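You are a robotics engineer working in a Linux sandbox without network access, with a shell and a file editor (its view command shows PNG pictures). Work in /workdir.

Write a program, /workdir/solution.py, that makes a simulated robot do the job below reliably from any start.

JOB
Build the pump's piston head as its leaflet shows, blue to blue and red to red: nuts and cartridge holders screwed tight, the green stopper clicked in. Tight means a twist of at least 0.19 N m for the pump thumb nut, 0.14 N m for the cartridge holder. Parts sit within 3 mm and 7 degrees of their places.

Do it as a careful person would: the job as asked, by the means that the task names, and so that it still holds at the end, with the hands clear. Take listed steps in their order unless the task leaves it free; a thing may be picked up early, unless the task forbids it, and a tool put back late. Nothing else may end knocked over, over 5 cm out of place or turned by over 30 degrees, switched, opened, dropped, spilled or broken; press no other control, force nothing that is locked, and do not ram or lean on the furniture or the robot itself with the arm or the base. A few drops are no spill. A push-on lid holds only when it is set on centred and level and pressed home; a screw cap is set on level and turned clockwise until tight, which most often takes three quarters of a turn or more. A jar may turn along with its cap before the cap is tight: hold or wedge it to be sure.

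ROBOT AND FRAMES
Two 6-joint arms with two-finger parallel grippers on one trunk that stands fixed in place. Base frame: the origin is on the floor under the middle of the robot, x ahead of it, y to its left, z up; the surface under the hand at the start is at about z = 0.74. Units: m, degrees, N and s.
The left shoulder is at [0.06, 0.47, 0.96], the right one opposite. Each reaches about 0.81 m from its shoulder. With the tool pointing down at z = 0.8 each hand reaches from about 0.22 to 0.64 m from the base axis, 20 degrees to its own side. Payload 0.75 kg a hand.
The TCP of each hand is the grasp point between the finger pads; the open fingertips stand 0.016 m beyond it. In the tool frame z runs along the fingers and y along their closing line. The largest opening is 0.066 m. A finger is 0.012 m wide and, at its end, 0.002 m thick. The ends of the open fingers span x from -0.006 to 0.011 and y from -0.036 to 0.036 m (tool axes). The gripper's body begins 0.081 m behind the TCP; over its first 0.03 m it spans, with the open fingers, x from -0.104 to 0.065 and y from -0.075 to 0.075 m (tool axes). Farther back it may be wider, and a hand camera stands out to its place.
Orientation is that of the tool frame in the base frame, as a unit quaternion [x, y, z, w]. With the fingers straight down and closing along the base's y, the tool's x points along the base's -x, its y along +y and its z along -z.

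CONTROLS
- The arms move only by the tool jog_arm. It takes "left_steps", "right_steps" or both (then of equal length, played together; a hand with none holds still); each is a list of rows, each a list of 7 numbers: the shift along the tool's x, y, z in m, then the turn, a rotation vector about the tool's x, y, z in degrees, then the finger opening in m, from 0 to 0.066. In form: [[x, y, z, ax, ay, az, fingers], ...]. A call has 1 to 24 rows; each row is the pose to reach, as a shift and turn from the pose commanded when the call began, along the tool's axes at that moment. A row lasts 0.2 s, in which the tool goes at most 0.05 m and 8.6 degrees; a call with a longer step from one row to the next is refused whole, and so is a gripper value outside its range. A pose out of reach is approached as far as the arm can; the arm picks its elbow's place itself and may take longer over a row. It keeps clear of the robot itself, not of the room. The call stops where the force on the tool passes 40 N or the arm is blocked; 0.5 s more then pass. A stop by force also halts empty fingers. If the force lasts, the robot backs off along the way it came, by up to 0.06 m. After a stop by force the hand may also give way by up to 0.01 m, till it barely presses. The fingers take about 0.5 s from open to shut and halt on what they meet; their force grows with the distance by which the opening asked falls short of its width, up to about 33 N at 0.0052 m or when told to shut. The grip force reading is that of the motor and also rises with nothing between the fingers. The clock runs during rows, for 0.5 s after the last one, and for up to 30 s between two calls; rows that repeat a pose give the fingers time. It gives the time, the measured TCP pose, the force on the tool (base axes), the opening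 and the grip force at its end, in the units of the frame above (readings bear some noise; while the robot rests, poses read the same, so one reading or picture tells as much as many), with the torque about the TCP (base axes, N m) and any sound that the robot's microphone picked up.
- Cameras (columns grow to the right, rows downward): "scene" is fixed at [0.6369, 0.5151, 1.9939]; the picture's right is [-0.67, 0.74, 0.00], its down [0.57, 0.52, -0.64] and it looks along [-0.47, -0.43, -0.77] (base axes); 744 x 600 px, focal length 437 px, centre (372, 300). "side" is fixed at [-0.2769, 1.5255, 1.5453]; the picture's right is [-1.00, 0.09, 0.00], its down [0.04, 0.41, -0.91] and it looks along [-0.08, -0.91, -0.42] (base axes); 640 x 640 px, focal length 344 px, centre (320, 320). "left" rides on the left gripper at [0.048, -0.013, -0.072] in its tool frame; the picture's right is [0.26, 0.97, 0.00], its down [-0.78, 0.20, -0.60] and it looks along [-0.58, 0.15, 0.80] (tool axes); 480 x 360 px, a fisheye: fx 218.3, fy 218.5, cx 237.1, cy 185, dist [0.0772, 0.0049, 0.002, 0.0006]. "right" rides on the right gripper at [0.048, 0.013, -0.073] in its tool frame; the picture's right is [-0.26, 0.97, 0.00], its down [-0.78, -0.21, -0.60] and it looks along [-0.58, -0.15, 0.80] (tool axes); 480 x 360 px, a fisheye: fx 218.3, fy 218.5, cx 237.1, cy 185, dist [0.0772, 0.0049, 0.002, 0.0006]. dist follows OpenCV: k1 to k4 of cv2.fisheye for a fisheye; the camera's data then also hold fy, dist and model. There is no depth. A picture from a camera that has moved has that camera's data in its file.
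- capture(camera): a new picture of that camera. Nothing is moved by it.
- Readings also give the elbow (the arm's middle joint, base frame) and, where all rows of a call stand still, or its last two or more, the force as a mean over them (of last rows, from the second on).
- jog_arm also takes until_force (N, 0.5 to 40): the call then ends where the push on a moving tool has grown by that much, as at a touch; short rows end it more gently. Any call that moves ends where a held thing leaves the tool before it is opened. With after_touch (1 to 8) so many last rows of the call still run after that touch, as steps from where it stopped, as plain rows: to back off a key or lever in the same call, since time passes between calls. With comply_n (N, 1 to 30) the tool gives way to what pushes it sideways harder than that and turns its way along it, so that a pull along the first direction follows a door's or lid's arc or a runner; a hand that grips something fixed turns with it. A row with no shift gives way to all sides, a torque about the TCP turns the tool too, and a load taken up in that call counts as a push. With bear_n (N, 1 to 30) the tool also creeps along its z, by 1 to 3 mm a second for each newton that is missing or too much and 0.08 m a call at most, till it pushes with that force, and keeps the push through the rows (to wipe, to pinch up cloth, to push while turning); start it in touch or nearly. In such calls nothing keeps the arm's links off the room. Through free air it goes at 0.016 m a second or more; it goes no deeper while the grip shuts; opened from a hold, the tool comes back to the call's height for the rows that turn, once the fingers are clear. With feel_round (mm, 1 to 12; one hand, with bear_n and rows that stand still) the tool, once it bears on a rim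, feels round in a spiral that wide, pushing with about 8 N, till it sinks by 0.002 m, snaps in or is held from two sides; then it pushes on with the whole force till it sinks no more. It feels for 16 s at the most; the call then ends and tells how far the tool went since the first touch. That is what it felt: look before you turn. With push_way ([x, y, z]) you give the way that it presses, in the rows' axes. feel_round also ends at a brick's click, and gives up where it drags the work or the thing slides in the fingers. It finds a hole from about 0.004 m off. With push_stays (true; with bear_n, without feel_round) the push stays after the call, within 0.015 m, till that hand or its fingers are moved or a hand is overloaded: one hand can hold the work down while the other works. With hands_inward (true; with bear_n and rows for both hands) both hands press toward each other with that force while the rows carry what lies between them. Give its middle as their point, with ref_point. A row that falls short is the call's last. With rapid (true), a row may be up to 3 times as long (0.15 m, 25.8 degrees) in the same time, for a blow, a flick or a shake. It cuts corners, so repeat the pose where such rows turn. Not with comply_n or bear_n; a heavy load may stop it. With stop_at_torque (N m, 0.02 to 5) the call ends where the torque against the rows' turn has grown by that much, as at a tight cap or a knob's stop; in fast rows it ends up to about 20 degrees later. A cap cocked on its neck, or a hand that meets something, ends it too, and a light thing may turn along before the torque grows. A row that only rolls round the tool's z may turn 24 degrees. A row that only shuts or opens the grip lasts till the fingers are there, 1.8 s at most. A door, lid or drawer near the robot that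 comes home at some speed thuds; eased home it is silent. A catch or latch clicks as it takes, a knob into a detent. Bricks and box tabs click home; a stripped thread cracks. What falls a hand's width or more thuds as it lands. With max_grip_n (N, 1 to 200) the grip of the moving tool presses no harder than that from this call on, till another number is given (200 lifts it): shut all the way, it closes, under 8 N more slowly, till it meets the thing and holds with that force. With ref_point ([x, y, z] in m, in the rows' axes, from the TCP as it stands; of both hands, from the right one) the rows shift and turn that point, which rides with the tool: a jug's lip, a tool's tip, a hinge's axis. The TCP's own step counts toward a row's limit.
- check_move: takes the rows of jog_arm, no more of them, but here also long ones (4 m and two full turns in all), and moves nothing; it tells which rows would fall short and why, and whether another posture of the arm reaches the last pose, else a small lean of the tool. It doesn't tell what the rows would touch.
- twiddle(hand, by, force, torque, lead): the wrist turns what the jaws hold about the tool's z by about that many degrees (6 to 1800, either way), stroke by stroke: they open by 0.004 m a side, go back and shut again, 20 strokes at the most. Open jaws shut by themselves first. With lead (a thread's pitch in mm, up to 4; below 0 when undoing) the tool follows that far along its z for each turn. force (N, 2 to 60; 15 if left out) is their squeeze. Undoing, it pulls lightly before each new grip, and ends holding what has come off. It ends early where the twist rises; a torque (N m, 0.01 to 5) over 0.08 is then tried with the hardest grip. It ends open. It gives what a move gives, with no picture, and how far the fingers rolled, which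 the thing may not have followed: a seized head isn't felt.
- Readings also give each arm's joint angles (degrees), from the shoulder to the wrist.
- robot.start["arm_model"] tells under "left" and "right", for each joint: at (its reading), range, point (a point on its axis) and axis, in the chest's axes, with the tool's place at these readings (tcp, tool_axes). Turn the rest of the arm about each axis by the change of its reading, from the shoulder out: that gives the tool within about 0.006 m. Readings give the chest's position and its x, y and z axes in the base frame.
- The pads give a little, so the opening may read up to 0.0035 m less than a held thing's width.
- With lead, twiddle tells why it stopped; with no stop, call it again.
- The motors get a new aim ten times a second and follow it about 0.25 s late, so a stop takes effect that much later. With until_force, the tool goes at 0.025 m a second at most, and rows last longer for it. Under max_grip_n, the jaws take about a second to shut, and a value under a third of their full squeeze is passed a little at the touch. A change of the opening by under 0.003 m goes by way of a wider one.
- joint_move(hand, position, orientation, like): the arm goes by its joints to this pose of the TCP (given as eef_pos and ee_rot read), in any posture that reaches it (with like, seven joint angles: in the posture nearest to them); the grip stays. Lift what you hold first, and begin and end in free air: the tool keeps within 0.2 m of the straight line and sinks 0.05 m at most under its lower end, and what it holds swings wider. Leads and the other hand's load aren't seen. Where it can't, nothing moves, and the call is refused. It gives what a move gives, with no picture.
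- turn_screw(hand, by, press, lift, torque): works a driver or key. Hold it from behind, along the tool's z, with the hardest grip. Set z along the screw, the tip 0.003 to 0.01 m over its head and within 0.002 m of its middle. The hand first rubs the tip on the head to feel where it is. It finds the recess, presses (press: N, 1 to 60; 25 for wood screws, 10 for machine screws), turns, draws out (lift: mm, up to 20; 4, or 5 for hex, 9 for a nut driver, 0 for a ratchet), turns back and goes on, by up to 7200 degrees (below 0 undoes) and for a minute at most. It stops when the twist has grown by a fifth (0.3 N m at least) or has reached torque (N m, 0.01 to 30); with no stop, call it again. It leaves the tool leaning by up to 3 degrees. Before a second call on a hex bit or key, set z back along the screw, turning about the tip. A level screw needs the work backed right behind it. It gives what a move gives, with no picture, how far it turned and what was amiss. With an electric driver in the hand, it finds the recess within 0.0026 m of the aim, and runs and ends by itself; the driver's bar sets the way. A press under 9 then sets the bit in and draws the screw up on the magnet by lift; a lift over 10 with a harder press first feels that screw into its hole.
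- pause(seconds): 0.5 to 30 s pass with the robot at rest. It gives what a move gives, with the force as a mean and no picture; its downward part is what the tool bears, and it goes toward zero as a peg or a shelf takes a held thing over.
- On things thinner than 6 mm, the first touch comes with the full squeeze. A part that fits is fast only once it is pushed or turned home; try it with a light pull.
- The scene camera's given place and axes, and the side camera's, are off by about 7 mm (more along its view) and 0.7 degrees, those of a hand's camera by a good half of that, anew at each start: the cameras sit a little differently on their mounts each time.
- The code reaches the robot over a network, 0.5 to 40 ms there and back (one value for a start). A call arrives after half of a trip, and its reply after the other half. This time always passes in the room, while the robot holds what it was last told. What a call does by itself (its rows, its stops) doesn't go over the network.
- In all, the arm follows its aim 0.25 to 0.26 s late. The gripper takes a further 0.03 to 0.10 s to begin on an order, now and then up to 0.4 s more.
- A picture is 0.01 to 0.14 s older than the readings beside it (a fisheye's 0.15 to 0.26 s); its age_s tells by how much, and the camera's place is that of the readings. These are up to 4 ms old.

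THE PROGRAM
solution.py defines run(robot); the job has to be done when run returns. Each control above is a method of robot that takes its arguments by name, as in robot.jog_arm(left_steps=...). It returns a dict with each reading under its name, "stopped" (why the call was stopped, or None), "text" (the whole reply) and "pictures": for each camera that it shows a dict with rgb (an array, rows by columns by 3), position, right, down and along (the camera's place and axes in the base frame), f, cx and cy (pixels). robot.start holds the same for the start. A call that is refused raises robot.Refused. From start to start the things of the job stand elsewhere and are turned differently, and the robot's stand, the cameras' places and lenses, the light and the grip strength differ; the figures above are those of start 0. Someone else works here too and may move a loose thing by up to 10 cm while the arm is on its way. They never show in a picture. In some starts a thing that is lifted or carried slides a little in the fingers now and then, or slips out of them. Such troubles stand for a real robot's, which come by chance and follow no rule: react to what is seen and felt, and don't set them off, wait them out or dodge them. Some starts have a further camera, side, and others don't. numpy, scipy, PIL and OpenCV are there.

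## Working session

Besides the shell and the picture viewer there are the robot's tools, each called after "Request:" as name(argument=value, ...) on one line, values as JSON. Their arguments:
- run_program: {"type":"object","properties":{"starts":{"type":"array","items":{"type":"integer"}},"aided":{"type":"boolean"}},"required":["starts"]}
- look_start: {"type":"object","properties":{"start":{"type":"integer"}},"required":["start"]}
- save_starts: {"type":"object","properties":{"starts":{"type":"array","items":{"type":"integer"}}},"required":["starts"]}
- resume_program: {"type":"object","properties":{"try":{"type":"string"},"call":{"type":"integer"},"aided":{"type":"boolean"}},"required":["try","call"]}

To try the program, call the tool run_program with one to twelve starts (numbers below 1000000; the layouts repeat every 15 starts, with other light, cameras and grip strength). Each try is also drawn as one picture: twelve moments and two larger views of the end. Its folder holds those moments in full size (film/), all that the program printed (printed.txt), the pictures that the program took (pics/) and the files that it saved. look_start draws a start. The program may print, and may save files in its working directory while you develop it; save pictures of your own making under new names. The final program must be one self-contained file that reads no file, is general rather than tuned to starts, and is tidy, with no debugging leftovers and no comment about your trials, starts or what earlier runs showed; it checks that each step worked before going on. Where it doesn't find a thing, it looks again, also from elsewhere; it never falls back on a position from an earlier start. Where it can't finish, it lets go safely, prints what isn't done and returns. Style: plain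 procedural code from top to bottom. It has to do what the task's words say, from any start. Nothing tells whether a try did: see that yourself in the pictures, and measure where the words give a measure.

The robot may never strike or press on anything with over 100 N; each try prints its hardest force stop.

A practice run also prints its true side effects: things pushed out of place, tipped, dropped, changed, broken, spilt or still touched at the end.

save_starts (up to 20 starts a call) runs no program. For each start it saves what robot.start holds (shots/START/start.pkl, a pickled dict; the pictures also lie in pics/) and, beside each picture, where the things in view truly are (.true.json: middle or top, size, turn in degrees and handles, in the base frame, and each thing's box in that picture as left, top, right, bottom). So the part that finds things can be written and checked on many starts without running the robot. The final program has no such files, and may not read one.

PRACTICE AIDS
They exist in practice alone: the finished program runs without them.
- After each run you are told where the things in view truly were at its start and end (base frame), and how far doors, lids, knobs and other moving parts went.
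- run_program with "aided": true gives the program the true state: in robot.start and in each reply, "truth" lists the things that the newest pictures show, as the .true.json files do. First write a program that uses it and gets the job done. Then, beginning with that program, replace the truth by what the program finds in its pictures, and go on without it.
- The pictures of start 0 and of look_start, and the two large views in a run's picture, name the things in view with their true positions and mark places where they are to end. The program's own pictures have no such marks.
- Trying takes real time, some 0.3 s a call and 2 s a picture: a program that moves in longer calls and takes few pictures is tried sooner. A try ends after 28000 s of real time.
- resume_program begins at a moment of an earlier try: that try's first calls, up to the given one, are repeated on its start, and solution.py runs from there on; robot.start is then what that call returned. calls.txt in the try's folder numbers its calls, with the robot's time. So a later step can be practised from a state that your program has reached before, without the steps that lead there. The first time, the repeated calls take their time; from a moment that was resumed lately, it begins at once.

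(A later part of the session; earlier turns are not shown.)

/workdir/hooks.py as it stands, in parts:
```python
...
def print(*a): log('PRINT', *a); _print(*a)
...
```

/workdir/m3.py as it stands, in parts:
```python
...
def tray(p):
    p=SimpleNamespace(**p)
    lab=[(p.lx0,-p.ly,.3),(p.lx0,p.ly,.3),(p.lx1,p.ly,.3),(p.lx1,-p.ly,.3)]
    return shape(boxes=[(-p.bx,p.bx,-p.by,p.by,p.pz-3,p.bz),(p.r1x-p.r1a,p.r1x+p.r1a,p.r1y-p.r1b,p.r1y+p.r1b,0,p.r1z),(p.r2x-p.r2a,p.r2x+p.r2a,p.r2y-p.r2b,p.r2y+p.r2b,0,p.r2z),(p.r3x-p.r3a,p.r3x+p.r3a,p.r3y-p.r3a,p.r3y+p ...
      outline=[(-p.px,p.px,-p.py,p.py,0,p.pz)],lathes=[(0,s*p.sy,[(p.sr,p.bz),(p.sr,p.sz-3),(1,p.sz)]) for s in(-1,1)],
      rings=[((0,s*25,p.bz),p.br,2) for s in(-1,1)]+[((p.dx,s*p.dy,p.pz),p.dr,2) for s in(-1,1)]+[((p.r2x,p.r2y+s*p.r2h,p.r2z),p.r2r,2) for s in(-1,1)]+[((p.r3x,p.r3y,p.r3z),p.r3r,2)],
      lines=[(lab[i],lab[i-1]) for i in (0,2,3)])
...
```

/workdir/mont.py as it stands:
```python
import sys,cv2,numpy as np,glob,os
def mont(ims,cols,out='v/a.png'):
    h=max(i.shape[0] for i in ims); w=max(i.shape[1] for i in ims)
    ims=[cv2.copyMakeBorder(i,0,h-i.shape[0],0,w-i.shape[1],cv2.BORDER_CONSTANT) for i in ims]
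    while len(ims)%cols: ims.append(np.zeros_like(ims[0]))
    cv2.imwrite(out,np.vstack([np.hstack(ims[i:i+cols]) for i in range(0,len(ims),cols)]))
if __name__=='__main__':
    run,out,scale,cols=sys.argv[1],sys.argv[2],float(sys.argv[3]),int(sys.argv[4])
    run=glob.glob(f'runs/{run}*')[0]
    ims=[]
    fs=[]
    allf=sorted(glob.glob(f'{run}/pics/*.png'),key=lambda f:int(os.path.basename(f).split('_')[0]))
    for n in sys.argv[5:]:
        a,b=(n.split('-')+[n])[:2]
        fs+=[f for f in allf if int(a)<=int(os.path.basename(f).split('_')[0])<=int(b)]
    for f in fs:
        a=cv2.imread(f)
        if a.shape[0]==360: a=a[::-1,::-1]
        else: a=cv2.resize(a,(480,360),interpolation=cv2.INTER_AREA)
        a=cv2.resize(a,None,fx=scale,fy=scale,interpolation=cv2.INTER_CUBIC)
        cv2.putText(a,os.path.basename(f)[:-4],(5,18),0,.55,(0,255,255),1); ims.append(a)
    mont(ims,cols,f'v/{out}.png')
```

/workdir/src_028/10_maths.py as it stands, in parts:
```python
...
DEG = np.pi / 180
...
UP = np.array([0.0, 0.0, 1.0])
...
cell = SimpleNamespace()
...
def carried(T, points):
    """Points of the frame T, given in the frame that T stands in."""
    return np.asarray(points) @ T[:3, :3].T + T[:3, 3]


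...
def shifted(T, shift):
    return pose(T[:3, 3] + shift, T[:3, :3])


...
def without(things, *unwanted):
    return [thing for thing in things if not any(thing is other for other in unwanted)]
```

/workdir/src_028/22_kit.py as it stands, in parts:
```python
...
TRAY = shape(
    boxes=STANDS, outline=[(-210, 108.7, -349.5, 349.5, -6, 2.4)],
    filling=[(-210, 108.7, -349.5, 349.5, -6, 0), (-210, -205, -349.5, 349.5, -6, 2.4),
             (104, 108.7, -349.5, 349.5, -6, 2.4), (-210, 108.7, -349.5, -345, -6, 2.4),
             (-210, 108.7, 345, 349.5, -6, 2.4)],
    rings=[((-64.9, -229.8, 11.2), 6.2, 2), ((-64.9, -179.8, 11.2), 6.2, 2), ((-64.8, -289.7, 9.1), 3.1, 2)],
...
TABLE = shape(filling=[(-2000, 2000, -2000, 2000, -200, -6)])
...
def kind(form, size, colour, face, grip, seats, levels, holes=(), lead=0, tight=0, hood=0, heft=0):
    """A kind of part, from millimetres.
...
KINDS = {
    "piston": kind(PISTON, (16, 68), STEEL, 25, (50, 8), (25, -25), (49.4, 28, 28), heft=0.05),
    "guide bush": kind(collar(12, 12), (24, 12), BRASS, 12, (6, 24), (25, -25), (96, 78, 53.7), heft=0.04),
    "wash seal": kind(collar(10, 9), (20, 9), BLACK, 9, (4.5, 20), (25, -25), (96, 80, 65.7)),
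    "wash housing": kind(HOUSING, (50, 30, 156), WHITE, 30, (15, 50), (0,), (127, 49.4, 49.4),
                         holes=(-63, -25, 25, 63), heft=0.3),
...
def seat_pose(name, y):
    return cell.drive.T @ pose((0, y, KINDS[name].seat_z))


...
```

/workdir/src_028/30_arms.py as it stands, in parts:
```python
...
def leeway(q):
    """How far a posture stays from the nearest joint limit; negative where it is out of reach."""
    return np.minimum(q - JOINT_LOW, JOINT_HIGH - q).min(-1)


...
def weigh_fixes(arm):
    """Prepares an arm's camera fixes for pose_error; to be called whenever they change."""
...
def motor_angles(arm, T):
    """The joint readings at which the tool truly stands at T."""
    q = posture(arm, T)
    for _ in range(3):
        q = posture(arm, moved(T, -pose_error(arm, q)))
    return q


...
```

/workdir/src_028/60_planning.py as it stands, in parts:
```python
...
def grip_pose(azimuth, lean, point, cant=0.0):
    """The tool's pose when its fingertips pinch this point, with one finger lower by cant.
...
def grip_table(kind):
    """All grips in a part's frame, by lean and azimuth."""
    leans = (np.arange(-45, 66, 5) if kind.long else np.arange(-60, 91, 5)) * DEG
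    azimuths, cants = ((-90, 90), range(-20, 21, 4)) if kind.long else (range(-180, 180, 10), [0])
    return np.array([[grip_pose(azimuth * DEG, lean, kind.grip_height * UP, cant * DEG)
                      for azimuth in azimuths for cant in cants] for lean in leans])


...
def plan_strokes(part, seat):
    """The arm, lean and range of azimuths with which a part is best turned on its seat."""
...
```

```bash
cd /workdir; cat src/30_arms.py src/70_survey.py; cat hooks.py dev.py | head -220
```

```text
# ---------------------------------------------------------------- the arms

UPPER_ARM, FOREARM, HAND = np.array([0.05955, 0, 0.3]), 0.3, 0.1997
JOINT_SIGNS = {"left": np.array([-1, 1, 1, -1, 1, -1]), "right": np.ones(6)}
JOINT_LOW = np.array([-85, -45, 35, -110, 14, -168]) * DEG
JOINT_HIGH = np.array([85, 68, 150, 110, 122, 168]) * DEG
# Per joint, how far it moves the fingertips for each radian, roughly.
LEVERS = np.array([0.6, 0.6, 0.4, 0.2, 0.2, 0.06])
WIDEST = 0.066


def chain(arm, q):
    """The tool's pose at these joint angles, with the joints' axes and origins."""
    waist = rot_z(q[0])
    elbow = arm.shoulder + waist @ rot_y(q[1]) @ UPPER_ARM
    forearm = waist @ rot_y(q[1] + q[2] - np.pi / 2) @ rot_x(q[3])
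    wrist = elbow + FOREARM * forearm[:, 0]
    hand = forearm @ rot_y(q[4])
    axes = np.array([UP, waist[:, 1], waist[:, 1], forearm[:, 0], forearm[:, 1], hand[:, 0]])
    origins = np.array([arm.shoulder, arm.shoulder, elbow, wrist, wrist, wrist])
    return pose(wrist + HAND * hand[:, 0], hand @ rot_x(q[5]) @ rot_y(np.pi / 2)), axes, origins


def jacobian(arm, q):
    T, axes, origins = chain(arm, q)
    return np.vstack([np.cross(axes, T[:3, 3] - origins).T, axes.T])


def posture(arm, T):
    """Joint angles, elbow up, for one tool pose or an array of them."""
    wrist = T[..., :3, 3] - HAND * T[..., :3, 2] - arm.shoulder
    upper, kink = length(UPPER_ARM), np.arctan2(UPPER_ARM[0], UPPER_ARM[2])
    bend = np.arccos(np.clip((length(wrist) ** 2 - upper ** 2 - FOREARM ** 2) / (2 * upper * FOREARM), -1, 1))
    waist = np.arctan2(wrist[..., 1], wrist[..., 0])
    shoulder = (np.arctan2(length(wrist[..., :2]), wrist[..., 2]) - kink
                - np.arctan2(FOREARM * np.sin(bend), upper + FOREARM * np.cos(bend)))
    angles = np.stack([waist, shoulder + bend + kink - np.pi / 2], -1)
    forearm = Rotation.from_euler("ZY", angles.reshape(-1, 2)).as_matrix().reshape(T[..., :3, :3].shape)
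    rest = np.swapaxes(forearm, -1, -2) @ T[..., :3, :3] @ rot_y(-np.pi / 2)
    return np.stack([waist, shoulder, bend + kink, np.arctan2(rest[..., 1, 0], -rest[..., 2, 0]),
                     np.arccos(np.clip(rest[..., 0, 0], -1, 1)), np.arctan2(rest[..., 0, 1], rest[..., 0, 2])], -1)


def leeway(q):
    """How far a posture stays from the nearest joint limit; negative where it is out of reach."""
    return np.minimum(q - JOINT_LOW, JOINT_HIGH - q).min(-1)


def take_readings(reply):
    """Stores a reply's readings. The joint angles are refined by the tool's pose, which reads finer."""
    cell.reply = reply
    cell.sounds += [line for line in reply["text"].splitlines() if line.startswith("heard")]
    for hand, arm in cell.arms.items():
        q = np.delete(reply[hand + "_joint angles"], 2) * JOINT_SIGNS[hand] * DEG
        read = pose(reply[hand + "_eef_pos"], Rotation.from_quat(reply[hand + "_ee_rot"]).as_matrix())
        slope = jacobian(arm, q)
        weighted = slope.T @ np.linalg.inv(spread(0.05, 0.1))
        arm.q = q + np.linalg.solve(weighted @ slope + np.eye(6) / (0.03 * DEG) ** 2,
                                    weighted @ step_between(chain(arm, q)[0], read))
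        arm.opening = reply[hand + "_grip_width"]


def error_terms(arm, q):
    """The ways in which the true tool pose departs from the read one, each scaled by its likely size."""
    T = chain(arm, q)[0]
    tray_turn = 3 * DEG * np.r_[np.cross(UP, T[:3, 3] - cell.tray.T[:3, 3]), UP]
    return np.c_[jacobian(arm, q) * (0.5, 0.25, 0.25, 2.7, 2.2, 3) * DEG, np.sqrt(spread((12, 12, 1.5), 0.15)), tray_turn,
                 np.kron(np.eye(2), rot_z(q[0])) @ np.sqrt(spread((2, 2, 0), 0.1)),
                 np.kron(np.eye(2), T[:3, :3]) @ np.sqrt(spread(0.8, 0.25))]


def local_errors(postures, others):
    """The covariance of those errors that only similar postures share."""
    return np.kron(np.exp(-length(postures[:, None] - others) / (60 * DEG)), spread(1.0, 0.3))


def weigh_fixes(arm):
    """Prepares an arm's camera fixes for pose_error; to be called whenever they change."""
    arm.postures = np.reshape([fix.q for fix in arm.fixes], (-1, 6))
    arm.terms = np.vstack([error_terms(arm, q) for q in [arm.q, *arm.postures]])[6:]
    arm.precision = np.linalg.inv(arm.terms @ arm.terms.T + local_errors(arm.postures, arm.postures)
                                  + block_diag(np.zeros((0, 0)), *[fix.spread for fix in arm.fixes]))
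    arm.weights = arm.precision @ np.ravel([fix.error for fix in arm.fixes])


def shared_errors(arm, q):
    """The covariance of the error at a posture with those at the arm's fixes."""
    return error_terms(arm, q) @ arm.terms.T + local_errors(q[None], arm.postures)


def pose_error(arm, q):
    """The step from the read to the true tool pose, as the camera's fixes tell."""
    return shared_errors(arm, q) @ arm.weights


def pose_doubt(arm):
    """The covariance of the true tool pose."""
    terms, shared = error_terms(arm, arm.q), shared_errors(arm, arm.q)
    return terms @ terms.T + local_errors(arm.q[None], arm.q[None]) - shared @ arm.precision @ shared.T


def tool_pose(arm):
    """Where the tool truly is."""
    return moved(chain(arm, arm.q)[0], pose_error(arm, arm.q))


def motor_angles(arm, T):
    """The joint readings at which the tool truly stands at T."""
    q = posture(arm, T)
    for _ in range(3):
        q = posture(arm, moved(T, -pose_error(arm, q)))
    return q


def outreach(q):
    """How far the elbow and the wrist stand out from the shoulder, seen from above."""
    elbow = UPPER_ARM[0] * np.cos(q[..., 1]) + UPPER_ARM[2] * np.sin(q[..., 1])
    return elbow, elbow + FOREARM * np.sin(q[..., 1] + q[..., 2])


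def holds_block(arm):
    return bool(arm.load and arm.load.kind.long)


def joint_lag(arm, q, way):
    """How far each joint rests from its aim after moving this way (-1 to 1), by sag and friction."""
    load = np.dot(outreach(q), (7.6, 12.5)) + 0.2
    sag = np.array([0, 0.19 * load, 0.36, 0, 0.1, 0]) * DEG * (1 + arm.load.kind.heft if arm.load else 1)
    friction = np.array([0.19, 0.54 + 0.09 * load, 0.46, 0.22, 0.27, 0.25]) * DEG
    return sag - way * friction + (1 - way) / 2 * arm.lags[0] + (1 + way) / 2 * arm.lags[1]


def send(arm, aims, openings=None, **options):
    """Sends joint aims as rows, dividing the steps that are too long for one row.

    With a block at arm's length the shoulder is near its limit, and rises only if it is led slowly.
    """
    rows, last = [], arm.aim
    stride = 3 if options.get("rapid") else 1
    for aim, opening in zip(aims, np.broadcast_to(arm.asked if openings is None else openings, len(aims))):
        step = step_between(chain(arm, last)[0], chain(arm, aim)[0])
        count = 1 + int(max(length(step[:3]) / 0.047, length(step[3:]) / (8.2 * DEG)) / stride)
        if holds_block(arm):
            count += int(max(last[1] - aim[1], 0) / np.interp(outreach(last)[1], (0.5, 0.57), (2.5 * DEG, 0.2 * DEG)))
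        rows += [(last + (aim - last) * (i + 1) / count, float(np.clip(opening, 0, WIDEST))) for i in range(count)]
        last = aim
    for first in range(0, len(rows), 24):
        start, steps = inverse(chain(arm, arm.aim)[0]), []
        for arm.aim, arm.asked in rows[first:first + 24]:
            T = start @ chain(arm, arm.aim)[0]
            steps.append([*T[:3, 3].tolist(), *(turn_vector(T[:3, :3]) / DEG).tolist(), arm.asked])
        take_readings(cell.robot.jog_arm(**{arm.hand + "_steps": steps}, **options))
        if cell.reply["stopped"]:
            guess_aim(arm)
            raise Trouble(f"a move was {cell.reply['stopped']}")
        if arm.aim_known and length((arm.q - arm.aim) * LEVERS) > 0.06:
            arm.aim_known = False
            restate(arm, np.clip(arm.q, JOINT_LOW, JOINT_HIGH))
            raise Trouble(f"the {arm.hand} arm does not follow")


def guess_aim(arm):
    """After a stop the robot's aim is taken from where the arm rests, until it is restated."""
    arm.way, arm.aim_known = np.zeros(6), False
    arm.aim = arm.q - joint_lag(arm, arm.q, arm.way)


def leading_aims(arm, start, postures):
    """Aims that lead the joints from start through these postures, ahead of their friction."""
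    aims = []
    for last, q in zip([start, *postures], postures):
        arm.way = np.clip(arm.way + (q - last) * LEVERS / (0.4 * MM), -1, 1)
        aims.append(q - joint_lag(arm, q, arm.way))
    return aims


def follow(arm, postures, free=True):
    """Takes the arm through these postures. Where a move in free air ends tells more of the joints' lags."""
    run = (postures[-1] - [arm.q, *postures][-2]) * LEVERS
    aims = leading_aims(arm, arm.q, postures)
    send(arm, aims + aims[-1:])
    if free and arm.aim_known:
        miss = np.clip(arm.q - postures[-1], -0.4 * DEG, 0.4 * DEG) * (np.abs(run) > 0.8 * MM)
        arm.lags += 0.25 * miss * np.array([arm.way < 0, arm.way > 0])


def glide(arm, goal, pace):
    """Moves the tool straight to a true pose, by pace in each row and slower at the end."""
    start = chain(arm, arm.q)[0]
    step = step_between(start, chain(arm, motor_angles(arm, goal))[0])
    count = 2 + int(max(length(step[:3]) / pace, length(step[3:]) / (6 * DEG)))
    shares = 1 - (1 - np.arange(1, count + 1) / count) ** 1.4
    follow(arm, [posture(arm, moved(start, share * step)) for share in shares])


def steer(arm, frame, goal, press=0.0):
    """One fine step that takes a frame riding on the tool to the place and heading of goal.

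    Waist and elbow stay held by their friction, the shoulder only lowers, by press more than needed,
    and the wrist, whose joints stick least, does the rest.
    """
    read, axes, origins = chain(arm, arm.q)
    slope = np.vstack([np.cross(axes, (read @ frame)[:3, 3] - origins).T, axes.T])[[0, 1, 5, 2]]
    miss, turn = step_between(tool_pose(arm) @ frame, goal)[[0, 1, 5, 2]], np.zeros(6)
    turn[1] = max(np.linalg.solve(slope[:, [1, 3, 4, 5]], miss)[0], 0)
    turn[3:] = np.clip(np.linalg.solve(slope[:3, 3:], (miss - slope @ turn)[:3]), -4 * DEG, 4 * DEG)
    arm.way = np.r_[0, 1, 0, np.clip(turn[3:] / (0.12 * DEG), -0.7, 0.7)]
    aim = arm.q + turn - joint_lag(arm, arm.q, arm.way)
    aim[1] -= press / slope[3, 1]
    stuck = (arm.aim + 0.6 * turn - aim) * turn > 0
    aim[3:] = np.where(stuck, arm.aim + 0.6 * turn, aim)[3:]
    send(arm, [0.25 * arm.aim + 0.75 * aim, aim])


def settle(arm, frame, goal, tolerance):
    """Steers a frame over goal, for as long as it is off and has not sunk too low."""
    for _ in range(3):
        miss = (tool_pose(arm) @ frame - goal)[:3, 3]
        if (length(miss[:2]) < tolerance and miss[2] < 2.5 * MM) or miss[2] < -0.5 * MM:
            break
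        steer(arm, frame, goal)


def sink(arm, depth, pace=0.005):
    """Lowers the aim straight down by depth from where the tool stands, pressing where it is held up."""
    start = chain(arm, arm.q)[0]
    follow(arm, [posture(arm, shifted(start, -down * UP))
                 for down in np.linspace(0, depth, 2 + int(abs(depth) / pace))[1:]], free=False)


def relax(arm):
    """Takes all push out of the joints."""
    arm.way = np.zeros(6)
    send(arm, [arm.q - joint_lag(arm, arm.q, arm.way)])


def set_grip(arm, opening):
    send(arm, [arm.aim] * 3, opening)


def restate(arm, q):
    """Moves by the joints to a posture in free air, after which the robot's aim is known exactly."""
    aim = q - joint_lag(arm, q, np.zeros(6))
    T = chain(arm, aim)[0]
    take_readings(cell.robot.joint_move(hand=arm.hand, position=T[:3, 3].tolist(),
                                        orientation=Rotation.from_matrix(T[:3, :3]).as_quat().tolist()))
    arm.aim, arm.way, arm.aim_known = aim, np.zeros(6), True

# ---------------------------------------------------------------- surveying

# The spots on its own side of the tray at which each hand looks.
SPOTS = np.array([(-0.1, 0.2), (-0.1, 0.05), (-0.22, 0.05), (-0.22, 0.22), (-0.22, 0.38), (-0.08, 0.38),
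                  (0.05, 0.38), (0.05, 0.22), (0.05, 0.06)])


def viewpoint(arm, spot, height):
    """A free tool pose, as steep as can be and at least this high over a spot, that points at it, or None."""
    for rise, lean in itertools.product((0, 0.03, 0.06), np.arange(-5, 61, 5) * DEG):
        axes = hand_axes(heading(spot - arm.shoulder), lean)
        T = pose(spot - axes[:, 2] * (height + rise) / np.cos(lean), axes)
        if leeway(motor_angles(arm, T)) > 4 * DEG and gaps(placed_balls(T, hand_balls(WIDEST)), obstacles()).min() > 0.025:
            return T
    return None


def tour(spots, height):
    """Has each hand in turn look at the spots on its side. Gives the views."""
    views = []
    for arm in cell.arms.values():
        park(cell.arms[OTHER[arm.hand]])
        arm.asked = WIDEST
        for spot in floor_points(spots * (1, SIDE[arm.hand])):
            goal = viewpoint(arm, spot, height + 0.04 * (not arm.fixes))
            if goal is not None:
                travel(arm, goal)
                views.append(look(arm))
    return views


def meet_tray():
    """Finds the cameras' mounts and, roughly, the tray. Until it is fitted, the leaflet counts as a wall behind it."""
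    pictures = {hand: [cell.robot.start["pictures"][hand]] for hand in HANDS}
    views = [hand_view(arm, pictures[hand][0]) for hand, arm in cell.arms.items()]
    for x, y in ((0.36, 0.26), (0.42, 0.18), (0.32, 0.4)):
        for hand, arm in cell.arms.items():
            restate(arm, posture(arm, pose((x, y * SIDE[hand], 1.02), hand_axes(-15 * DEG * SIDE[hand], 0))))
            pictures[hand].append(cell.robot.capture(camera=hand)["pictures"][hand])
            fit_mount(arm, pictures[hand])
            views.append(hand_view(arm, pictures[hand][-1]))
        T = find_tray(views)
        if T is not None:
            cell.tray.T = cell.table.T = cell.drive.T = T
            cell.leaflet = SimpleNamespace(T=T @ pose((0.12, 0, 0), rot_y(28 * DEG)),
                                           shape=shape(filling=[(0, 20, -400, 400, 0, 300)]))
            return
    raise Trouble("the kit's tray is not to be seen")


def recentre(views):
    """Moves the tray, with all that was located on it, to where the readings of both arms put it on average."""
    fixes = [(fix, chain(arm, fix.q)[0]) for arm in cell.arms.values() for fix in arm.fixes]
    if not all(arm.fixes for arm in cell.arms.values()):
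        raise Trouble("a hand's camera can't make out the tray")
    read = np.array([T[:3, 3] for _, T in fixes]) * (1, 1, 0)
    seen = read + np.array([fix.error[:3] for fix, _ in fixes]) * (1, 1, 0)
    a, b = seen - seen.mean(0), read - read.mean(0)
    correction = pose(read.mean(0), rot_z(np.arctan2(np.cross(a, b)[:, 2].sum(), (a * b).sum()))) @ pose(-seen.mean(0))
    cell.tray.T = cell.table.T = cell.drive.T = correction @ cell.tray.T
    for fix, T in fixes:
        fix.error = step_between(T, correction @ moved(T, fix.error))
    for view in views:
        view.C = correction @ view.C
    for arm in cell.arms.values():
        weigh_fixes(arm)


def refit_drive(views):
    """The drive block stands loose on the tray. If it has slid, all that is fitted has gone with it."""
    seen = fit_body(nearest_views(views, cell.drive.T[:3, 3]), DRIVE, cell.drive.T, spread((6, 6, 0.1), (0.05, 0.05, 4)),
                    without(cell.parts, cell.drive), (24, 8, 3, 3))
    slide = seen.T @ inverse(cell.drive.T)
    if seen.match > 0.5 and length(step_between(cell.drive.T, seen.T) / np.repeat((1.5 * MM, DEG), 3)) > 1:
        for part in cell.parts:
            if part.fitted:
                part.T = slide @ part.T


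def survey(name=None, y=None):
    """Finds all loose parts, looking again from elsewhere while any is missing.

    The first survey also finds the leaflet. A later one gives the named part if that sits over its seat at y.
    """
    views, seated = [], None
    for shift, height in (((0, 0), 0.18), ((0.06, 0.08), 0.14)):
        views += tour(SPOTS + shift, height)
        if not name:
            recentre(views)
            leaflet = find_leaflet(views)
            if leaflet.match > 0.5:
                cell.leaflet = leaflet
        elif not seated:
            refit_drive(views)
            seat = seat_pose(name, y)
            seen = fit_seated(nearest_views(views, seat[:3, 3]), name, seat, KINDS[name].release + 6 * MM,
                              [cell.tray] + [part for part in cell.parts if part.fitted])
            if seen.match > 0.52 and seen.quality > 0.38:
                seated, seen.fitted = seen, True
                cell.parts.append(seated)
        take_stock(views)
        if not any(map(missing, KINDS)):
            break
    return seated
# dev-only hooks
def wrap(name):
    def deco(f):
        old = globals()[name]; globals()[name] = lambda *a, **k: f(old, *a, **k)
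    return deco
LAST = SimpleNamespace(view=None, fits=[])
def keep(tag, part):
    v = LAST.view; snap(v, tag + '_' + part.name.split()[-1])
    with open('views.pkl', 'ab') as f:
        pickle.dump(dict(tag=tag, nv=NV[0], n=v.n, hand=v.arm.hand, C=v.C, q=v.q, opening=v.arm.opening, mount=v.arm.mount, name=part.name, T=part.T, prior=LAST.prior, tray=cell.tray.T, spread=v.spread, C0=v.C0, spread0=v.spread0,
                         parts=[(p.name, p.T, p.fitted) for p in without(cell.parts, part)]), f)
    return 'v%d cam %.2f/%d' % (NV[0], v.match, v.support) + ' fits ' + ' '.join('%.2f/%.2f' % (f.match, f.quality) for f in LAST.fits)
@wrap('locate')
def _(old, v):
    v.C0, v.spread0 = v.C, v.spread; old(v)
    if not v.located: log('   unlocated', v.match, v.support)
@wrap('look')
def _(old, arm):
    v = LAST.view = old(arm); v.n = cell.robot.n; LAST.fits = []; return v
@wrap('fit_part')
def _(old, views, name, prior, *a):
    f = old(views, name, prior, *a)
    if not LAST.fits: LAST.prior = prior
    LAST.fits.append(f); return f
@wrap('take_stock')
def _(old, views):
    m = old(views); log('STOCK missing', [k for k in KINDS if missing(k)], '; '.join('%s %.2f %s' % (p.name, p.score, ptray(p.T).round().astype(int)) for p in cell.parts if not p.fitted))
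    pickle.dump(dict(tray=cell.tray.T, leaflet=cell.leaflet.T, views=[(v.n, v.arm.hand, v.C, v.q, v.arm.mount) for v in views], parts=[(p.name, p.T, p.fitted) for p in cell.parts]), open('stock_%d.pkl' % cell.robot.n, 'wb')); return m
@wrap('see_part')
def _(old, arm, part, *a):
    T = part.T
    try: return old(arm, part, *a)
    finally: log('  see', keep('see', part), 'moved', mmdeg(step_between(T, part.T)))
@wrap('see_hold')
def _(old, arm):
    s = old(arm); log('  hold', keep('hold', arm.load), 'moved', mmdeg(s), 'camjump', mmdeg(step_between(LAST.view.C0 @ inverse(arm.mount) @ arm.hold, arm.load.T))[:3], 'at', ptray(arm.load.T)); return s
@wrap('see_seated')
def _(old, arm, part, seat):
    try: return old(arm, part, seat)
    finally: log('  SEATED', part.name, keep('seat', part), mmdeg(step_between(seat, part.T)))
def st(arm, tag, frame=None, goal=None):
    r = cell.reply; T = tool_pose(arm); tq = np.array(r[arm.hand + '_ft_torque'])
    F = T @ (frame if frame is not None else arm.hold if arm.load else pose(TIP))
    log('   ' + tag, ptray(F) if goal is None else mmdeg(step_between(goal, F)), 'F', np.array(r[arm.hand + '_contact_force']), 'w %.1f' % (arm.opening / MM))
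@wrap('steer')
def _(old, arm, frame, goal, press=0.):
    old(arm, frame, goal, press); st(arm, 'press' if press else 'steer', frame, None if press else goal)
    if press > 5.5 * MM and arm.load.name == 'stopper': snap(hand_view(arm, cell.robot.capture(camera=arm.hand)['pictures'][arm.hand]), 'touch', [])
@wrap('sink')
def _(old, arm, depth, *a):
    old(arm, depth, *a); st(arm, 'sink %.0f' % (depth / MM))
@wrap('glide')
def _(old, arm, goal, *a, **k):
    old(arm, goal, *a, **k); st(arm, 'glide', pose(TIP), goal @ pose(TIP))
@wrap('take')
def _(old, plan):
    G = plan.part.T @ plan.grip
    log('TAKE', plan.part.name, plan.arm.hand, 'cost', plan.cost, 'direct', plan.direct, 'from', ptray(plan.part.T), 'lean %.0f' % (np.arctan2(-plan.grip[2, 0], -plan.grip[2, 2]) / DEG), 'cant %.0f' % (plan.grip[2, 1] / DEG), 'q', (posture(plan.arm, G) / DEG).round(), 'to', ptray(plan.target)[:2].round())
    try: old(plan)
    finally: st(plan.arm, 'gripped %.0f N' % cell.reply[plan.arm.hand + '_grasp_force'], pose(TIP), plan.part.T @ plan.grip @ pose(TIP))
@wrap('work_in')
def _(old, arm, entry, depth):
    n = cell.robot.n; r = old(arm, entry, depth); log('  WORKED', arm.load.name, 'calls', cell.robot.n - n, 'reached', r / MM, 'of', depth / MM, 'q', (arm.q / DEG).round()); return r
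@wrap('plan_strokes')
def _(old, part, seat):
    p = old(part, seat); log('STROKES', p.arm.hand, p.lean / DEG, p.azimuths[[0, -1]] / DEG); return p
@wrap('stroke')
def _(old, plan, centre, pace, twist):
    r = old(plan, centre, pace, twist); arm = plan.arm; T = tool_pose(arm); F = np.array(cell.reply[arm.hand + '_contact_force']); tz = cell.reply[arm.hand + '_ft_torque'][2]
    log('   stroke', 'slow' if pace < 5 * DEG else 'quick', twist, r, 'tw', tz + np.cross(T[:3, 3] - centre, F)[2], 'off', (carried(T, TIP) - centre) / MM, 'turned %.0f' % (wrapped(plan.azimuths[0] - heading(T[:3, 1]) + np.pi / 2) / DEG), 'F', F, 'w %.1f' % (arm.opening / MM)); return r
@wrap('regrip')
def _(old, plan, centre):
    old(plan, centre); log('    regrip', (carried(tool_pose(plan.arm), TIP) - centre) / MM, np.array(cell.reply[plan.arm.hand + '_contact_force']))
@wrap('refit_drive')
def _(old, views): old(views); log('DRIVE', intray(cell.drive.T))
@wrap('guess_aim')
def _(old, arm): old(arm); st(arm, 'guess', pose(TIP))
@wrap('fit_seated')
def _(old, views, *a):
    f = old(views, *a)
    if len(views) != 1: log('  GUIDE', f.name, len(views), f.match, f.quality, ptray(f.T))
    return f
@wrap('fit')
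def _(old, name, y):
    cell.step = (name, y); save_state(); log('FIT', name, y); return old(name, y)
@wrap('wake')
def _(old, robot): old(Spy(robot))
_print = print
def print(*a): log('PRINT', *a); _print(*a)
RESUME = None
@wrap('run')
def _(old, robot):
    global wake, meet_tray, survey, fit
    t0 = time.time()
    try:
        if RESUME:
            load_state(robot, *RESUME); s0, f0, step = survey, fit, cell.step; order = [(n, y) for n, k in KINDS.items() for y in k.seats]
            wake = lambda r: None; meet_tray = lambda: None; survey = lambda *a: s0(*a) if a else None
            fit = lambda n, y: f0(n, y) if order.index(step) <= order.index((n, y)) < order.index(step) + STEPS else None
        old(robot)
    except Exception: log(traceback.format_exc()); _print('CRASH', traceback.format_exc()[-300:])
    log('END real', time.time() - t0, 'cpu', time.process_time())
STEPS = 99
import pickle, time, json, traceback
np.set_printoptions(precision=2, suppress=True, linewidth=200)
LOG = []
def log(*a):
    s = '%6.1f ' % cell.reply['time_s'] + ' '.join(('%.2f' % x if isinstance(x, (float, np.floating)) else str(x)) for x in a)
    LOG.append(s); open('log.txt', 'a').write(s + '\n')
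def mmdeg(s): return np.r_[s[:3] / MM, s[3:] / DEG]
def intray(T): return mmdeg(step_between(np.eye(4), inverse(cell.tray.T) @ T))
def ptray(T): return np.r_[within(cell.tray.T, T[:3, 3]) / MM, T[:2, 2] / DEG]
NV = [0]
def snap(v, name, bodies=None):
    im = cv2.resize(v.image.astype('u1')[..., ::-1].copy(), None, fx=2, fy=2, interpolation=cv2.INTER_CUBIC)
    bodies = [cell.tray] + cell.parts if bodies is None else bodies
    if bodies:
        for q in project(v, visible_edges(v, bodies, [], 2)[0]): im[int(round(q[1] * 2 + .5)), int(round(q[0] * 2 + .5))] = (255, 0, 255)
    NV[0] += 1
    cv2.imwrite('v%03d_%s.jpg' % (NV[0], name.replace(' ', '_')), im[::-1, ::-1], [cv2.IMWRITE_JPEG_QUALITY, 93])
def err(arm): return mmdeg(pose_error(arm, arm.q))
import re as _re
class Spy:
    def __init__(s, robot, n=0): s.r = robot; s.n = n; s.start = robot.start; s.Refused = robot.Refused; s.seen = set()
    def __getattr__(s, name):
        def f(**k):
            s.n += 1; r = getattr(s.r, name)(**k)
            for line in r['text'].split('\n'):
                key = _re.sub(r'[-\d.]+', '#', line)
                if name != 'capture' and not _re.match(r'(left_|right_|time_s|chest|left joints|right joints)', line) and (key not in s.seen or _re.search('short|sound|heard|stop|click|thud|slid|left the', line)):
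                    s.seen.add(key); log('   TEXT', s.n, name, line[:400])
            return r
        return f
def save_state():
    d = dict(vars(cell)); d.pop('robot'); d.pop('reply'); pickle.dump(d, open('state_%d.pkl' % cell.robot.n, 'wb')); log('STATE', cell.robot.n)
def load_state(robot, run, n):
    vars(cell).update(pickle.load(open(f'/workdir/runs/{run}/state_{n}.pkl', 'rb'))); cell.robot = Spy(robot, n); take_readings(robot.start)
    for k in KINDS.values(): k.table = grip_table(k)
    if not hasattr(cell, 'drive'): cell.drive = SimpleNamespace(name='drive block', T=cell.tray.T, shape=DRIVE, fitted=True); cell.parts.append(cell.drive)
    for p in without(cell.parts, cell.drive): p.kind = KINDS[p.name]; p.shape = p.kind.shape
    for a in cell.arms.values(): weigh_fixes(a)
    cell.tray.shape = TRAY; cell.table.shape = TABLE
```

```bash
cd /workdir; cat off.py t5.py; grep -n "STATE\|STROKES\|TROUBLE\|Looking" runs/028_start154/log.txt | tail -40
```

```text
# offline helpers: loads src + dev
import glob,pickle,json,os,sys,time
exec('\n'.join(open(f).read() for f in sorted(glob.glob('/workdir/src/*.py'))),globals())
exec(open('/workdir/dev.py').read(),globals())
from mont import mont
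def fresh():
    cell.arms = {h: SimpleNamespace(hand=h, shoulder=np.array([.06, .47 * SIDE[h], .96]), fixes=[], lags=np.zeros((2, 6)), asked=WIDEST, load=None, mount=drawn_mount(h)) for h in HANDS}
    cell.tray = SimpleNamespace(T=np.eye(4), shape=TRAY); cell.parts=[]
    for a in cell.arms.values(): a.q=np.ones(6); weigh_fixes(a)
def rview(r):
    a=cell.arms[r[0]]; a.q=r[1]; a.opening=r[2]; return hand_view(a,r[3])
def recs(n): return pickle.load(open(sorted(glob.glob(f'/workdir/runs/*_start{n}/rec.pkl'))[-1],'rb'))
BASES={0:(505,0),1:(505,0),4:(505,0),7:(505,0),8:(505,0),12:(505,0),2:(555,100),3:(555,50),14:(555,50),5:(555,0),10:(555,0),6:(605,-100),9:(505,-50),11:(505,100),13:(555,-50)}
NAMES = {'pump piston': 'piston', 'pump thumb nut': 'thumb nut', 'inlet check cartridge': 'inlet cartridge', 'outlet check cartridge': 'outlet cartridge', 'purge stopper': 'stopper'}
EXTRA={0:('stopper',.587,-.084,.746),1:('thumb nut',.559,.149,.746),3:('stopper',.46,-.203,.746),6:('stopper',.508,-.5,.74),13:('stopper',.399,-.032,.746)}
def truth(n):
    th=json.load(open(f'/workdir/shots/{n%15}/pics/000_scene.true.json'))['things']; out=[]
    B=cell.tray.T@inverse(pose((*np.array(BASES[n%15])/1000,.746)))
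    if n%15 in EXTRA: e=EXTRA[n%15]; th.append(dict(name=e[0],centre=e[1:],foot_top_z=[e[3]],yaw=0,tilt=0))
    for t in th:
        m=NAMES.get(t['name'],t['name'])
        out.append(SimpleNamespace(name=m,kind=KINDS[m],shape=KINDS[m].shape,fitted=False,tilt=t['tilt'],T=B@pose([*t['centre'][:2],t['foot_top_z'][0]],rot_z((t['yaw']+90)*DEG*bool(KINDS[m].long)))))
    return out
def surveyed(n,redo=False):
    f=f'/tmp/sv{n}.pkl'; R=recs(n); fresh(); views=[]
    if os.path.exists(f) and not redo:
        cell.tray.T,m,Cs=pickle.load(open(f,'rb'))
        for h in HANDS: cell.arms[h].mount=m[h]
        for r,C in zip(R[4:],Cs): v=rview(r); v.C=C; v.located=True; balance(v); views.append(v)
        return views
    fit_mount(cell.arms['left'],[R[0][3],R[1][3]]); fit_mount(cell.arms['right'],[R[2][3],R[3][3]])
    cell.tray.T=find_tray([rview(r) for r in R[:4]])
    for r in R[4:]:
        v=rview(r); locate(v); balance(v); views.append(v)
    pickle.dump((cell.tray.T,{h:cell.arms[h].mount for h in HANDS},[v.C for v in views]),open(f,'wb')); return views
def stream(run):
    out=[]
    with open(f'/workdir/runs/{run}/views.pkl','rb') as f:
        while True:
            try: out.append(pickle.load(f))
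            except EOFError: return out
def body(name,T,fitted=False): return SimpleNamespace(name=name,kind=KINDS.get(name),shape=KINDS[name].shape if name in KINDS else DRIVE,T=T,fitted=fitted)
def picfiles(run):
    calls=[l.split() for l in open(f'/workdir/runs/{run}/calls.txt')]
    caps=[int(c[0]) for c in calls if len(c)>3 and c[3]=='capture']
    fs=sorted(f for f in glob.glob(f'/workdir/runs/{run}/pics/*.png') if not os.path.basename(f).startswith('000_'))
    fs.sort(key=lambda f:int(os.path.basename(f).split('_')[0]))
    return dict(zip(caps[::-1],fs[::-1]))
def loadpic(f):
    p=json.load(open(f[:-3]+'json')); p['rgb']=cv2.imread(f)[...,::-1]; return p
def reload_view(run,d,files=None):
    fresh(); a=cell.arms[d['hand']]; a.q,a.opening,a.mount=d['q'],d['opening'],d['mount']; cell.tray.T=d['tray']
    cell.parts=[body(*p) for p in d['parts']]
    v=hand_view(a,loadpic((files or picfiles(run))[d['n']])); v.C,v.spread=d['C'],d['spread']; balance(v); return v
from off import *
for k in KINDS.values(): k.table=grip_table(k)
for n in map(int,sys.argv[1:]):
    fresh(); T=cell.tray.T=pose((*np.array(BASES[n])/1000,.746)); cell.table=SimpleNamespace(T=T,shape=TABLE); cell.drive=body('drive block',T,True); cell.parts=truth(n)+[cell.drive]; t0=time.time()
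    cell.leaflet=SimpleNamespace(T=T@pose((.14,.03,0),rot_y(28*DEG)),shape=LEAFLET); out=[]; cell.tried=[]
    for name,k in KINDS.items():
        for y in k.seats:
            seat=T@pose((0,y,k.seat_z)); seats=[seat, seat @ pose(axes=rot_z(np.pi))] if name == "wash housing" else [seat]; s=name.split()[-1][:4]+':'
            for i in range(4):
                pl=[plan_carry(p,[shifted(x,k.release*UP) for x in seats]) for p in cell.parts if p.name==name and not p.fitted]
                if not pl: break
                p=min(pl,key=lambda x:x.cost); s+='%s%.0f/%.0f%s '%(p.arm.hand[0].upper(),np.arctan2(-p.grip[2,0],-p.grip[2,2])/DEG,p.cost,'@%.0f,%.0f'%(p.grip[2,1]/DEG,outreach(posture(p.arm,p.part.T@p.grip))[1]/MM) if k.long else '')
                p.part.T=p.target
                if p.direct: p.part.T=seat; p.part.fitted=True; break
            if k.lead and pl: z=plan_strokes(p.part,seat); s+='[%s%.0f %.0f..%.0f]'%(z.arm.hand[0].upper(),z.lean/DEG,*z.azimuths[[0,-1]]/DEG)
            if k.long or (pl and p.cost>8): out.append(s)
            elif k.lead: out.append(s[s.find('['):])
    print(n,'%.0fs'%(time.time()-t0),''.join(out))
2:  50.8 STATE 42
19:  86.5 STATE 62
37: 110.0 STATE 82
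43: 116.2 PRINT Looking again, as the left hand doesn't hold the guide bush.
60: 197.6 STATE 144
77: 222.3 STATE 163
93: 244.8 STATE 181
108: 266.4 STATE 198
130: 303.8 STATE 222
146: 325.1 STATE 240
163: 349.3 STATE 259
195: 416.0 STATE 301
209: 435.9 STROKES left 25.00 [  20. -110.]
254: 592.8 STATE 366
267: 610.9 STROKES right 20.00 [110. -20.]
312: 745.3 STATE 430
328: 770.9 STATE 449
346: 799.4 STATE 470
371: 834.6 STROKES left 35.00 [  10. -100.]
402: 948.1 STATE 533
418: 974.6 STROKES right 40.00 [110. -10.]
419: 978.1 PRINT Looking again, as the right arm has no free way.
423:1024.7 STROKES right 40.00 [110. -10.]
424:1029.1 PRINT Looking again, as the right arm has no free way.
428:1076.0 STROKES right 40.00 [110. -10.]
429:1080.4 PRINT Looking again, as the right arm has no free way.
433:1126.9 STROKES right 40.00 [110. -10.]
434:1131.5 PRINT Looking again, as the right arm has no free way.
438:1178.5 STROKES right 40.00 [110. -10.]
439:1183.0 PRINT Looking again, as the right arm has no free way.
443:1230.1 STROKES right 40.00 [110. -10.]
444:1234.8 PRINT Looking again, as the right arm has no free way.
448:1282.2 STROKES right 40.00 [110. -10.]
449:1286.8 PRINT Looking again, as the right arm has no free way.
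453:1334.2 STROKES right 40.00 [110. -10.]
```

```bash
cd /workdir; cat > y1.py <<'EOF'
from off import *
def load(run,n):
    vars(cell).update(pickle.load(open(f'/workdir/runs/{run}/state_{n}.pkl','rb')))
    for k in KINDS.values(): k.table = grip_table(k)
    for p in without(cell.parts, cell.drive): p.kind = KINDS[p.name]; p.shape = p.kind.shape
    for a in cell.arms.values(): weigh_fixes(a)
    cell.tray.shape = TRAY; cell.table.shape = TABLE
if __name__=='__main__':
    load('028_start154',533)
    name,y=cell.step; seat=seat_pose(name,y)
    part=[p for p in cell.parts if p.name==name and not p.fitted][0]
    part.T=shifted(seat,0.005*UP); part.fitted=True
    plan=plan_strokes(part,seat); arm=plan.arm; print(arm.hand,plan.lean/DEG,plan.azimuths/DEG)
    home=carried(seat,part.kind.grip_height*UP)
    for az in (110,100,50,0,-10):
        for up in (0,0.01,0.025,0.04):
            q=motor_angles(arm,shifted(grip_pose(az*DEG,40*DEG,home),up*UP)); print(az,up,(q/DEG).round(),leeway(q)/DEG)
EOF
python3 y1.py; sed -n 400,425p runs/028_start154/log.txt | cut -c1-250; grep -n "STROKES" runs/028_start164/log.txt
```

```text
right 40.0 [110. 100.  90.  80.  70.  60.  50.  40.  30.  20.  10.   0. -10.]
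110 0 [ 35.  58.  35.  36.  78. -83.] 0.17536214290013555
110 0.01 [ 35.  58.  34.  36.  80. -81.] -1.3570308386591705
110 0.025 [ 35.  58.  31.  35.  82. -80.] -4.207566153637469
110 0.04 [ 35.  58.  27.  35.  85. -78.] -8.035409264211626
100 0 [ 35.  50.  50.  36.  66. -79.] 15.38525502422773
100 0.01 [ 35.  50.  49.  36.  67. -78.] 14.414724623637204
100 0.025 [ 35.  49.  48.  35.  69. -76.] 12.722944571291688
100 0.04 [ 35.  49.  46.  34.  71. -75.] 10.71512388040334
50 0 [ 45.  35.  78.   5.  26. -13.] 12.381222515605215
50 0.01 [ 45.  34.  78.   4.  28. -12.] 13.815101584534554
50 0.025 [ 45.  33.  77.   4.  30. -12.] 16.018961685060834
50 0.04 [ 45.  32.  75.   3.  32. -11.] 18.286124966904296
0 0 [ 57.  45.  60. -43.  56.  71.] 22.85480690420133
0 0.01 [ 57.  45.  59. -42.  57.  70.] 23.4768371437065
0 0.025 [ 57.  44.  58. -42.  59.  69.] 23.002157273312683
0 0.04 [ 57.  43.  56. -41.  61.  67.] 21.377369620788407
-10 0 [ 58.  51.  50. -43.  67.  78.] 14.985865845575608
-10 0.01 [ 58.  50.  49. -43.  68.  76.] 14.008677774922521
-10 0.025 [ 58.  49.  47. -42.  69.  75.] 12.302625444117112
-10 0.04 [ 58.  49.  45. -42.  71.  73.] 10.27358735441917
 943.3    guess [ -0.35  25.54 133.17  31.77  -4.65] F [-1.3  3.2 -0.6] w 37.7
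 948.1   SEATED cartridge holder v73 cam 0.81/529 fits 0.77/0.77 0.47/0.46 0.41/0.37 0.77/0.70 [-0.22  0.06  0.01  0.06 -0.35  0.  ]
 948.1 STATE 533
 948.1 FIT cartridge holder -0.03
 948.1 TAKE cartridge holder right cost 1.53 direct True from [-162.94 -327.49   -0.26    0.01    0.  ] lean 25 cant 0 q [  11.   20.  128.   38.   43. -129.] to [  0. -25.]
 957.4   see v74 cam 0.86/282 fits 0.75/0.73 0.75/0.73 moved [-0.25 -0.66 -0.17  0.24  0.05 -0.  ]
 959.0    glide [ 0.78  1.21  1.24  0.09  0.25 -0.01] F [0.9 0.7 3.5] w 39.5
 959.9    steer [ 0.66 -0.33 -0.19 -0.51  0.46 -0.26] F [-6.1 -1.8  2.7] w 39.5
 961.3    gripped 33 N [ 0.71 -0.39 -0.2  -0.6   0.44 -0.16] F [-7.5 -1.9  4.6] w 25.0
 966.3   hold v75 cam 0.85/541 fits 0.82/0.74 0.82/0.74 0.82/0.74 moved [-1.2  -1.15  1.12  0.13 -0.21 -0.02] camjump [ 0.17  0.27 -0.09] at [ -0.13 -25.96 159.28  -0.27  -0.24]
 968.0    glide [ 0.57  0.45  1.9   0.29 -0.2  -0.16] F [2.5 1.3 2.5] w 25.0
 968.0   hold v76 cam 0.80/500 fits 0.87/0.79 0.87/0.80 0.87/0.79 moved [-0.14 -0.07  0.02 -0.04  0.13  0.02] camjump [ 0.12  0.23 -0.06] at [  0.62 -24.26 143.85  -0.07  -0.23]
 969.0    steer [-1.37 -0.49 -1.59 -0.47  0.49  0.36] F [-11.6 -11.3  -3.4] w 25.0
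 970.4    glide [-0.56 -0.02 -2.77 -0.04  0.07  0.3 ] F [3.  4.2 1.8] w 25.0
 970.4   hold v77 cam 0.78/531 fits 0.81/0.76 0.81/0.76 0.81/0.76 moved [ 0.06 -0.01  0.02 -0.03 -0.11 -0.04] camjump [-0.19  0.07 -0.34] at [ -0.71 -24.98 124.92  -0.01   0.08]
 971.4    press [ -1.09 -25.94 118.67   0.44   0.46] F [-10.4 -11.1  -0.5] w 25.0
 971.4   WORKED cartridge holder calls 1 reached 3.33 of 3.70 q [46. 44. 55. -3. 56. -1.]
 974.6   SEATED cartridge holder v78 cam 0.81/505 fits 0.58/0.56 0.77/0.76 0.77/0.76 0.43/0.43 0.78/0.71 [-0.29 -0.15  4.67  0.18 -0.28  0.  ]
 974.6 STROKES right 40.00 [110. -10.]
 978.1 PRINT Looking again, as the right arm has no free way.
1024.7 DRIVE [0. 0. 0. 0. 0. 0.]
1024.7   GUIDE cartridge holder 6 0.76 0.66 [ -0.13 -24.99 118.73  -0.77  -0.31]
1024.7 STOCK missing [] stopper 0.65 [  95 -272    0    0    0]
1024.7 STROKES right 40.00 [110. -10.]
1029.1 PRINT Looking again, as the right arm has no free way.
1076.0 DRIVE [0. 0. 0. 0. 0. 0.]
233: 422.0 STROKES left 25.00 [  30. -100.]
309: 673.8 STROKES right 50.00 [90.  0.]
347: 871.4 STROKES right 50.00 [90.  0.]
355: 938.8 STROKES right 50.00 [90.  0.]
523:1249.4 STROKES left 40.00 [  20. -100.]
573:1400.5 STROKES left 30.00 [-20. -70.]
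```

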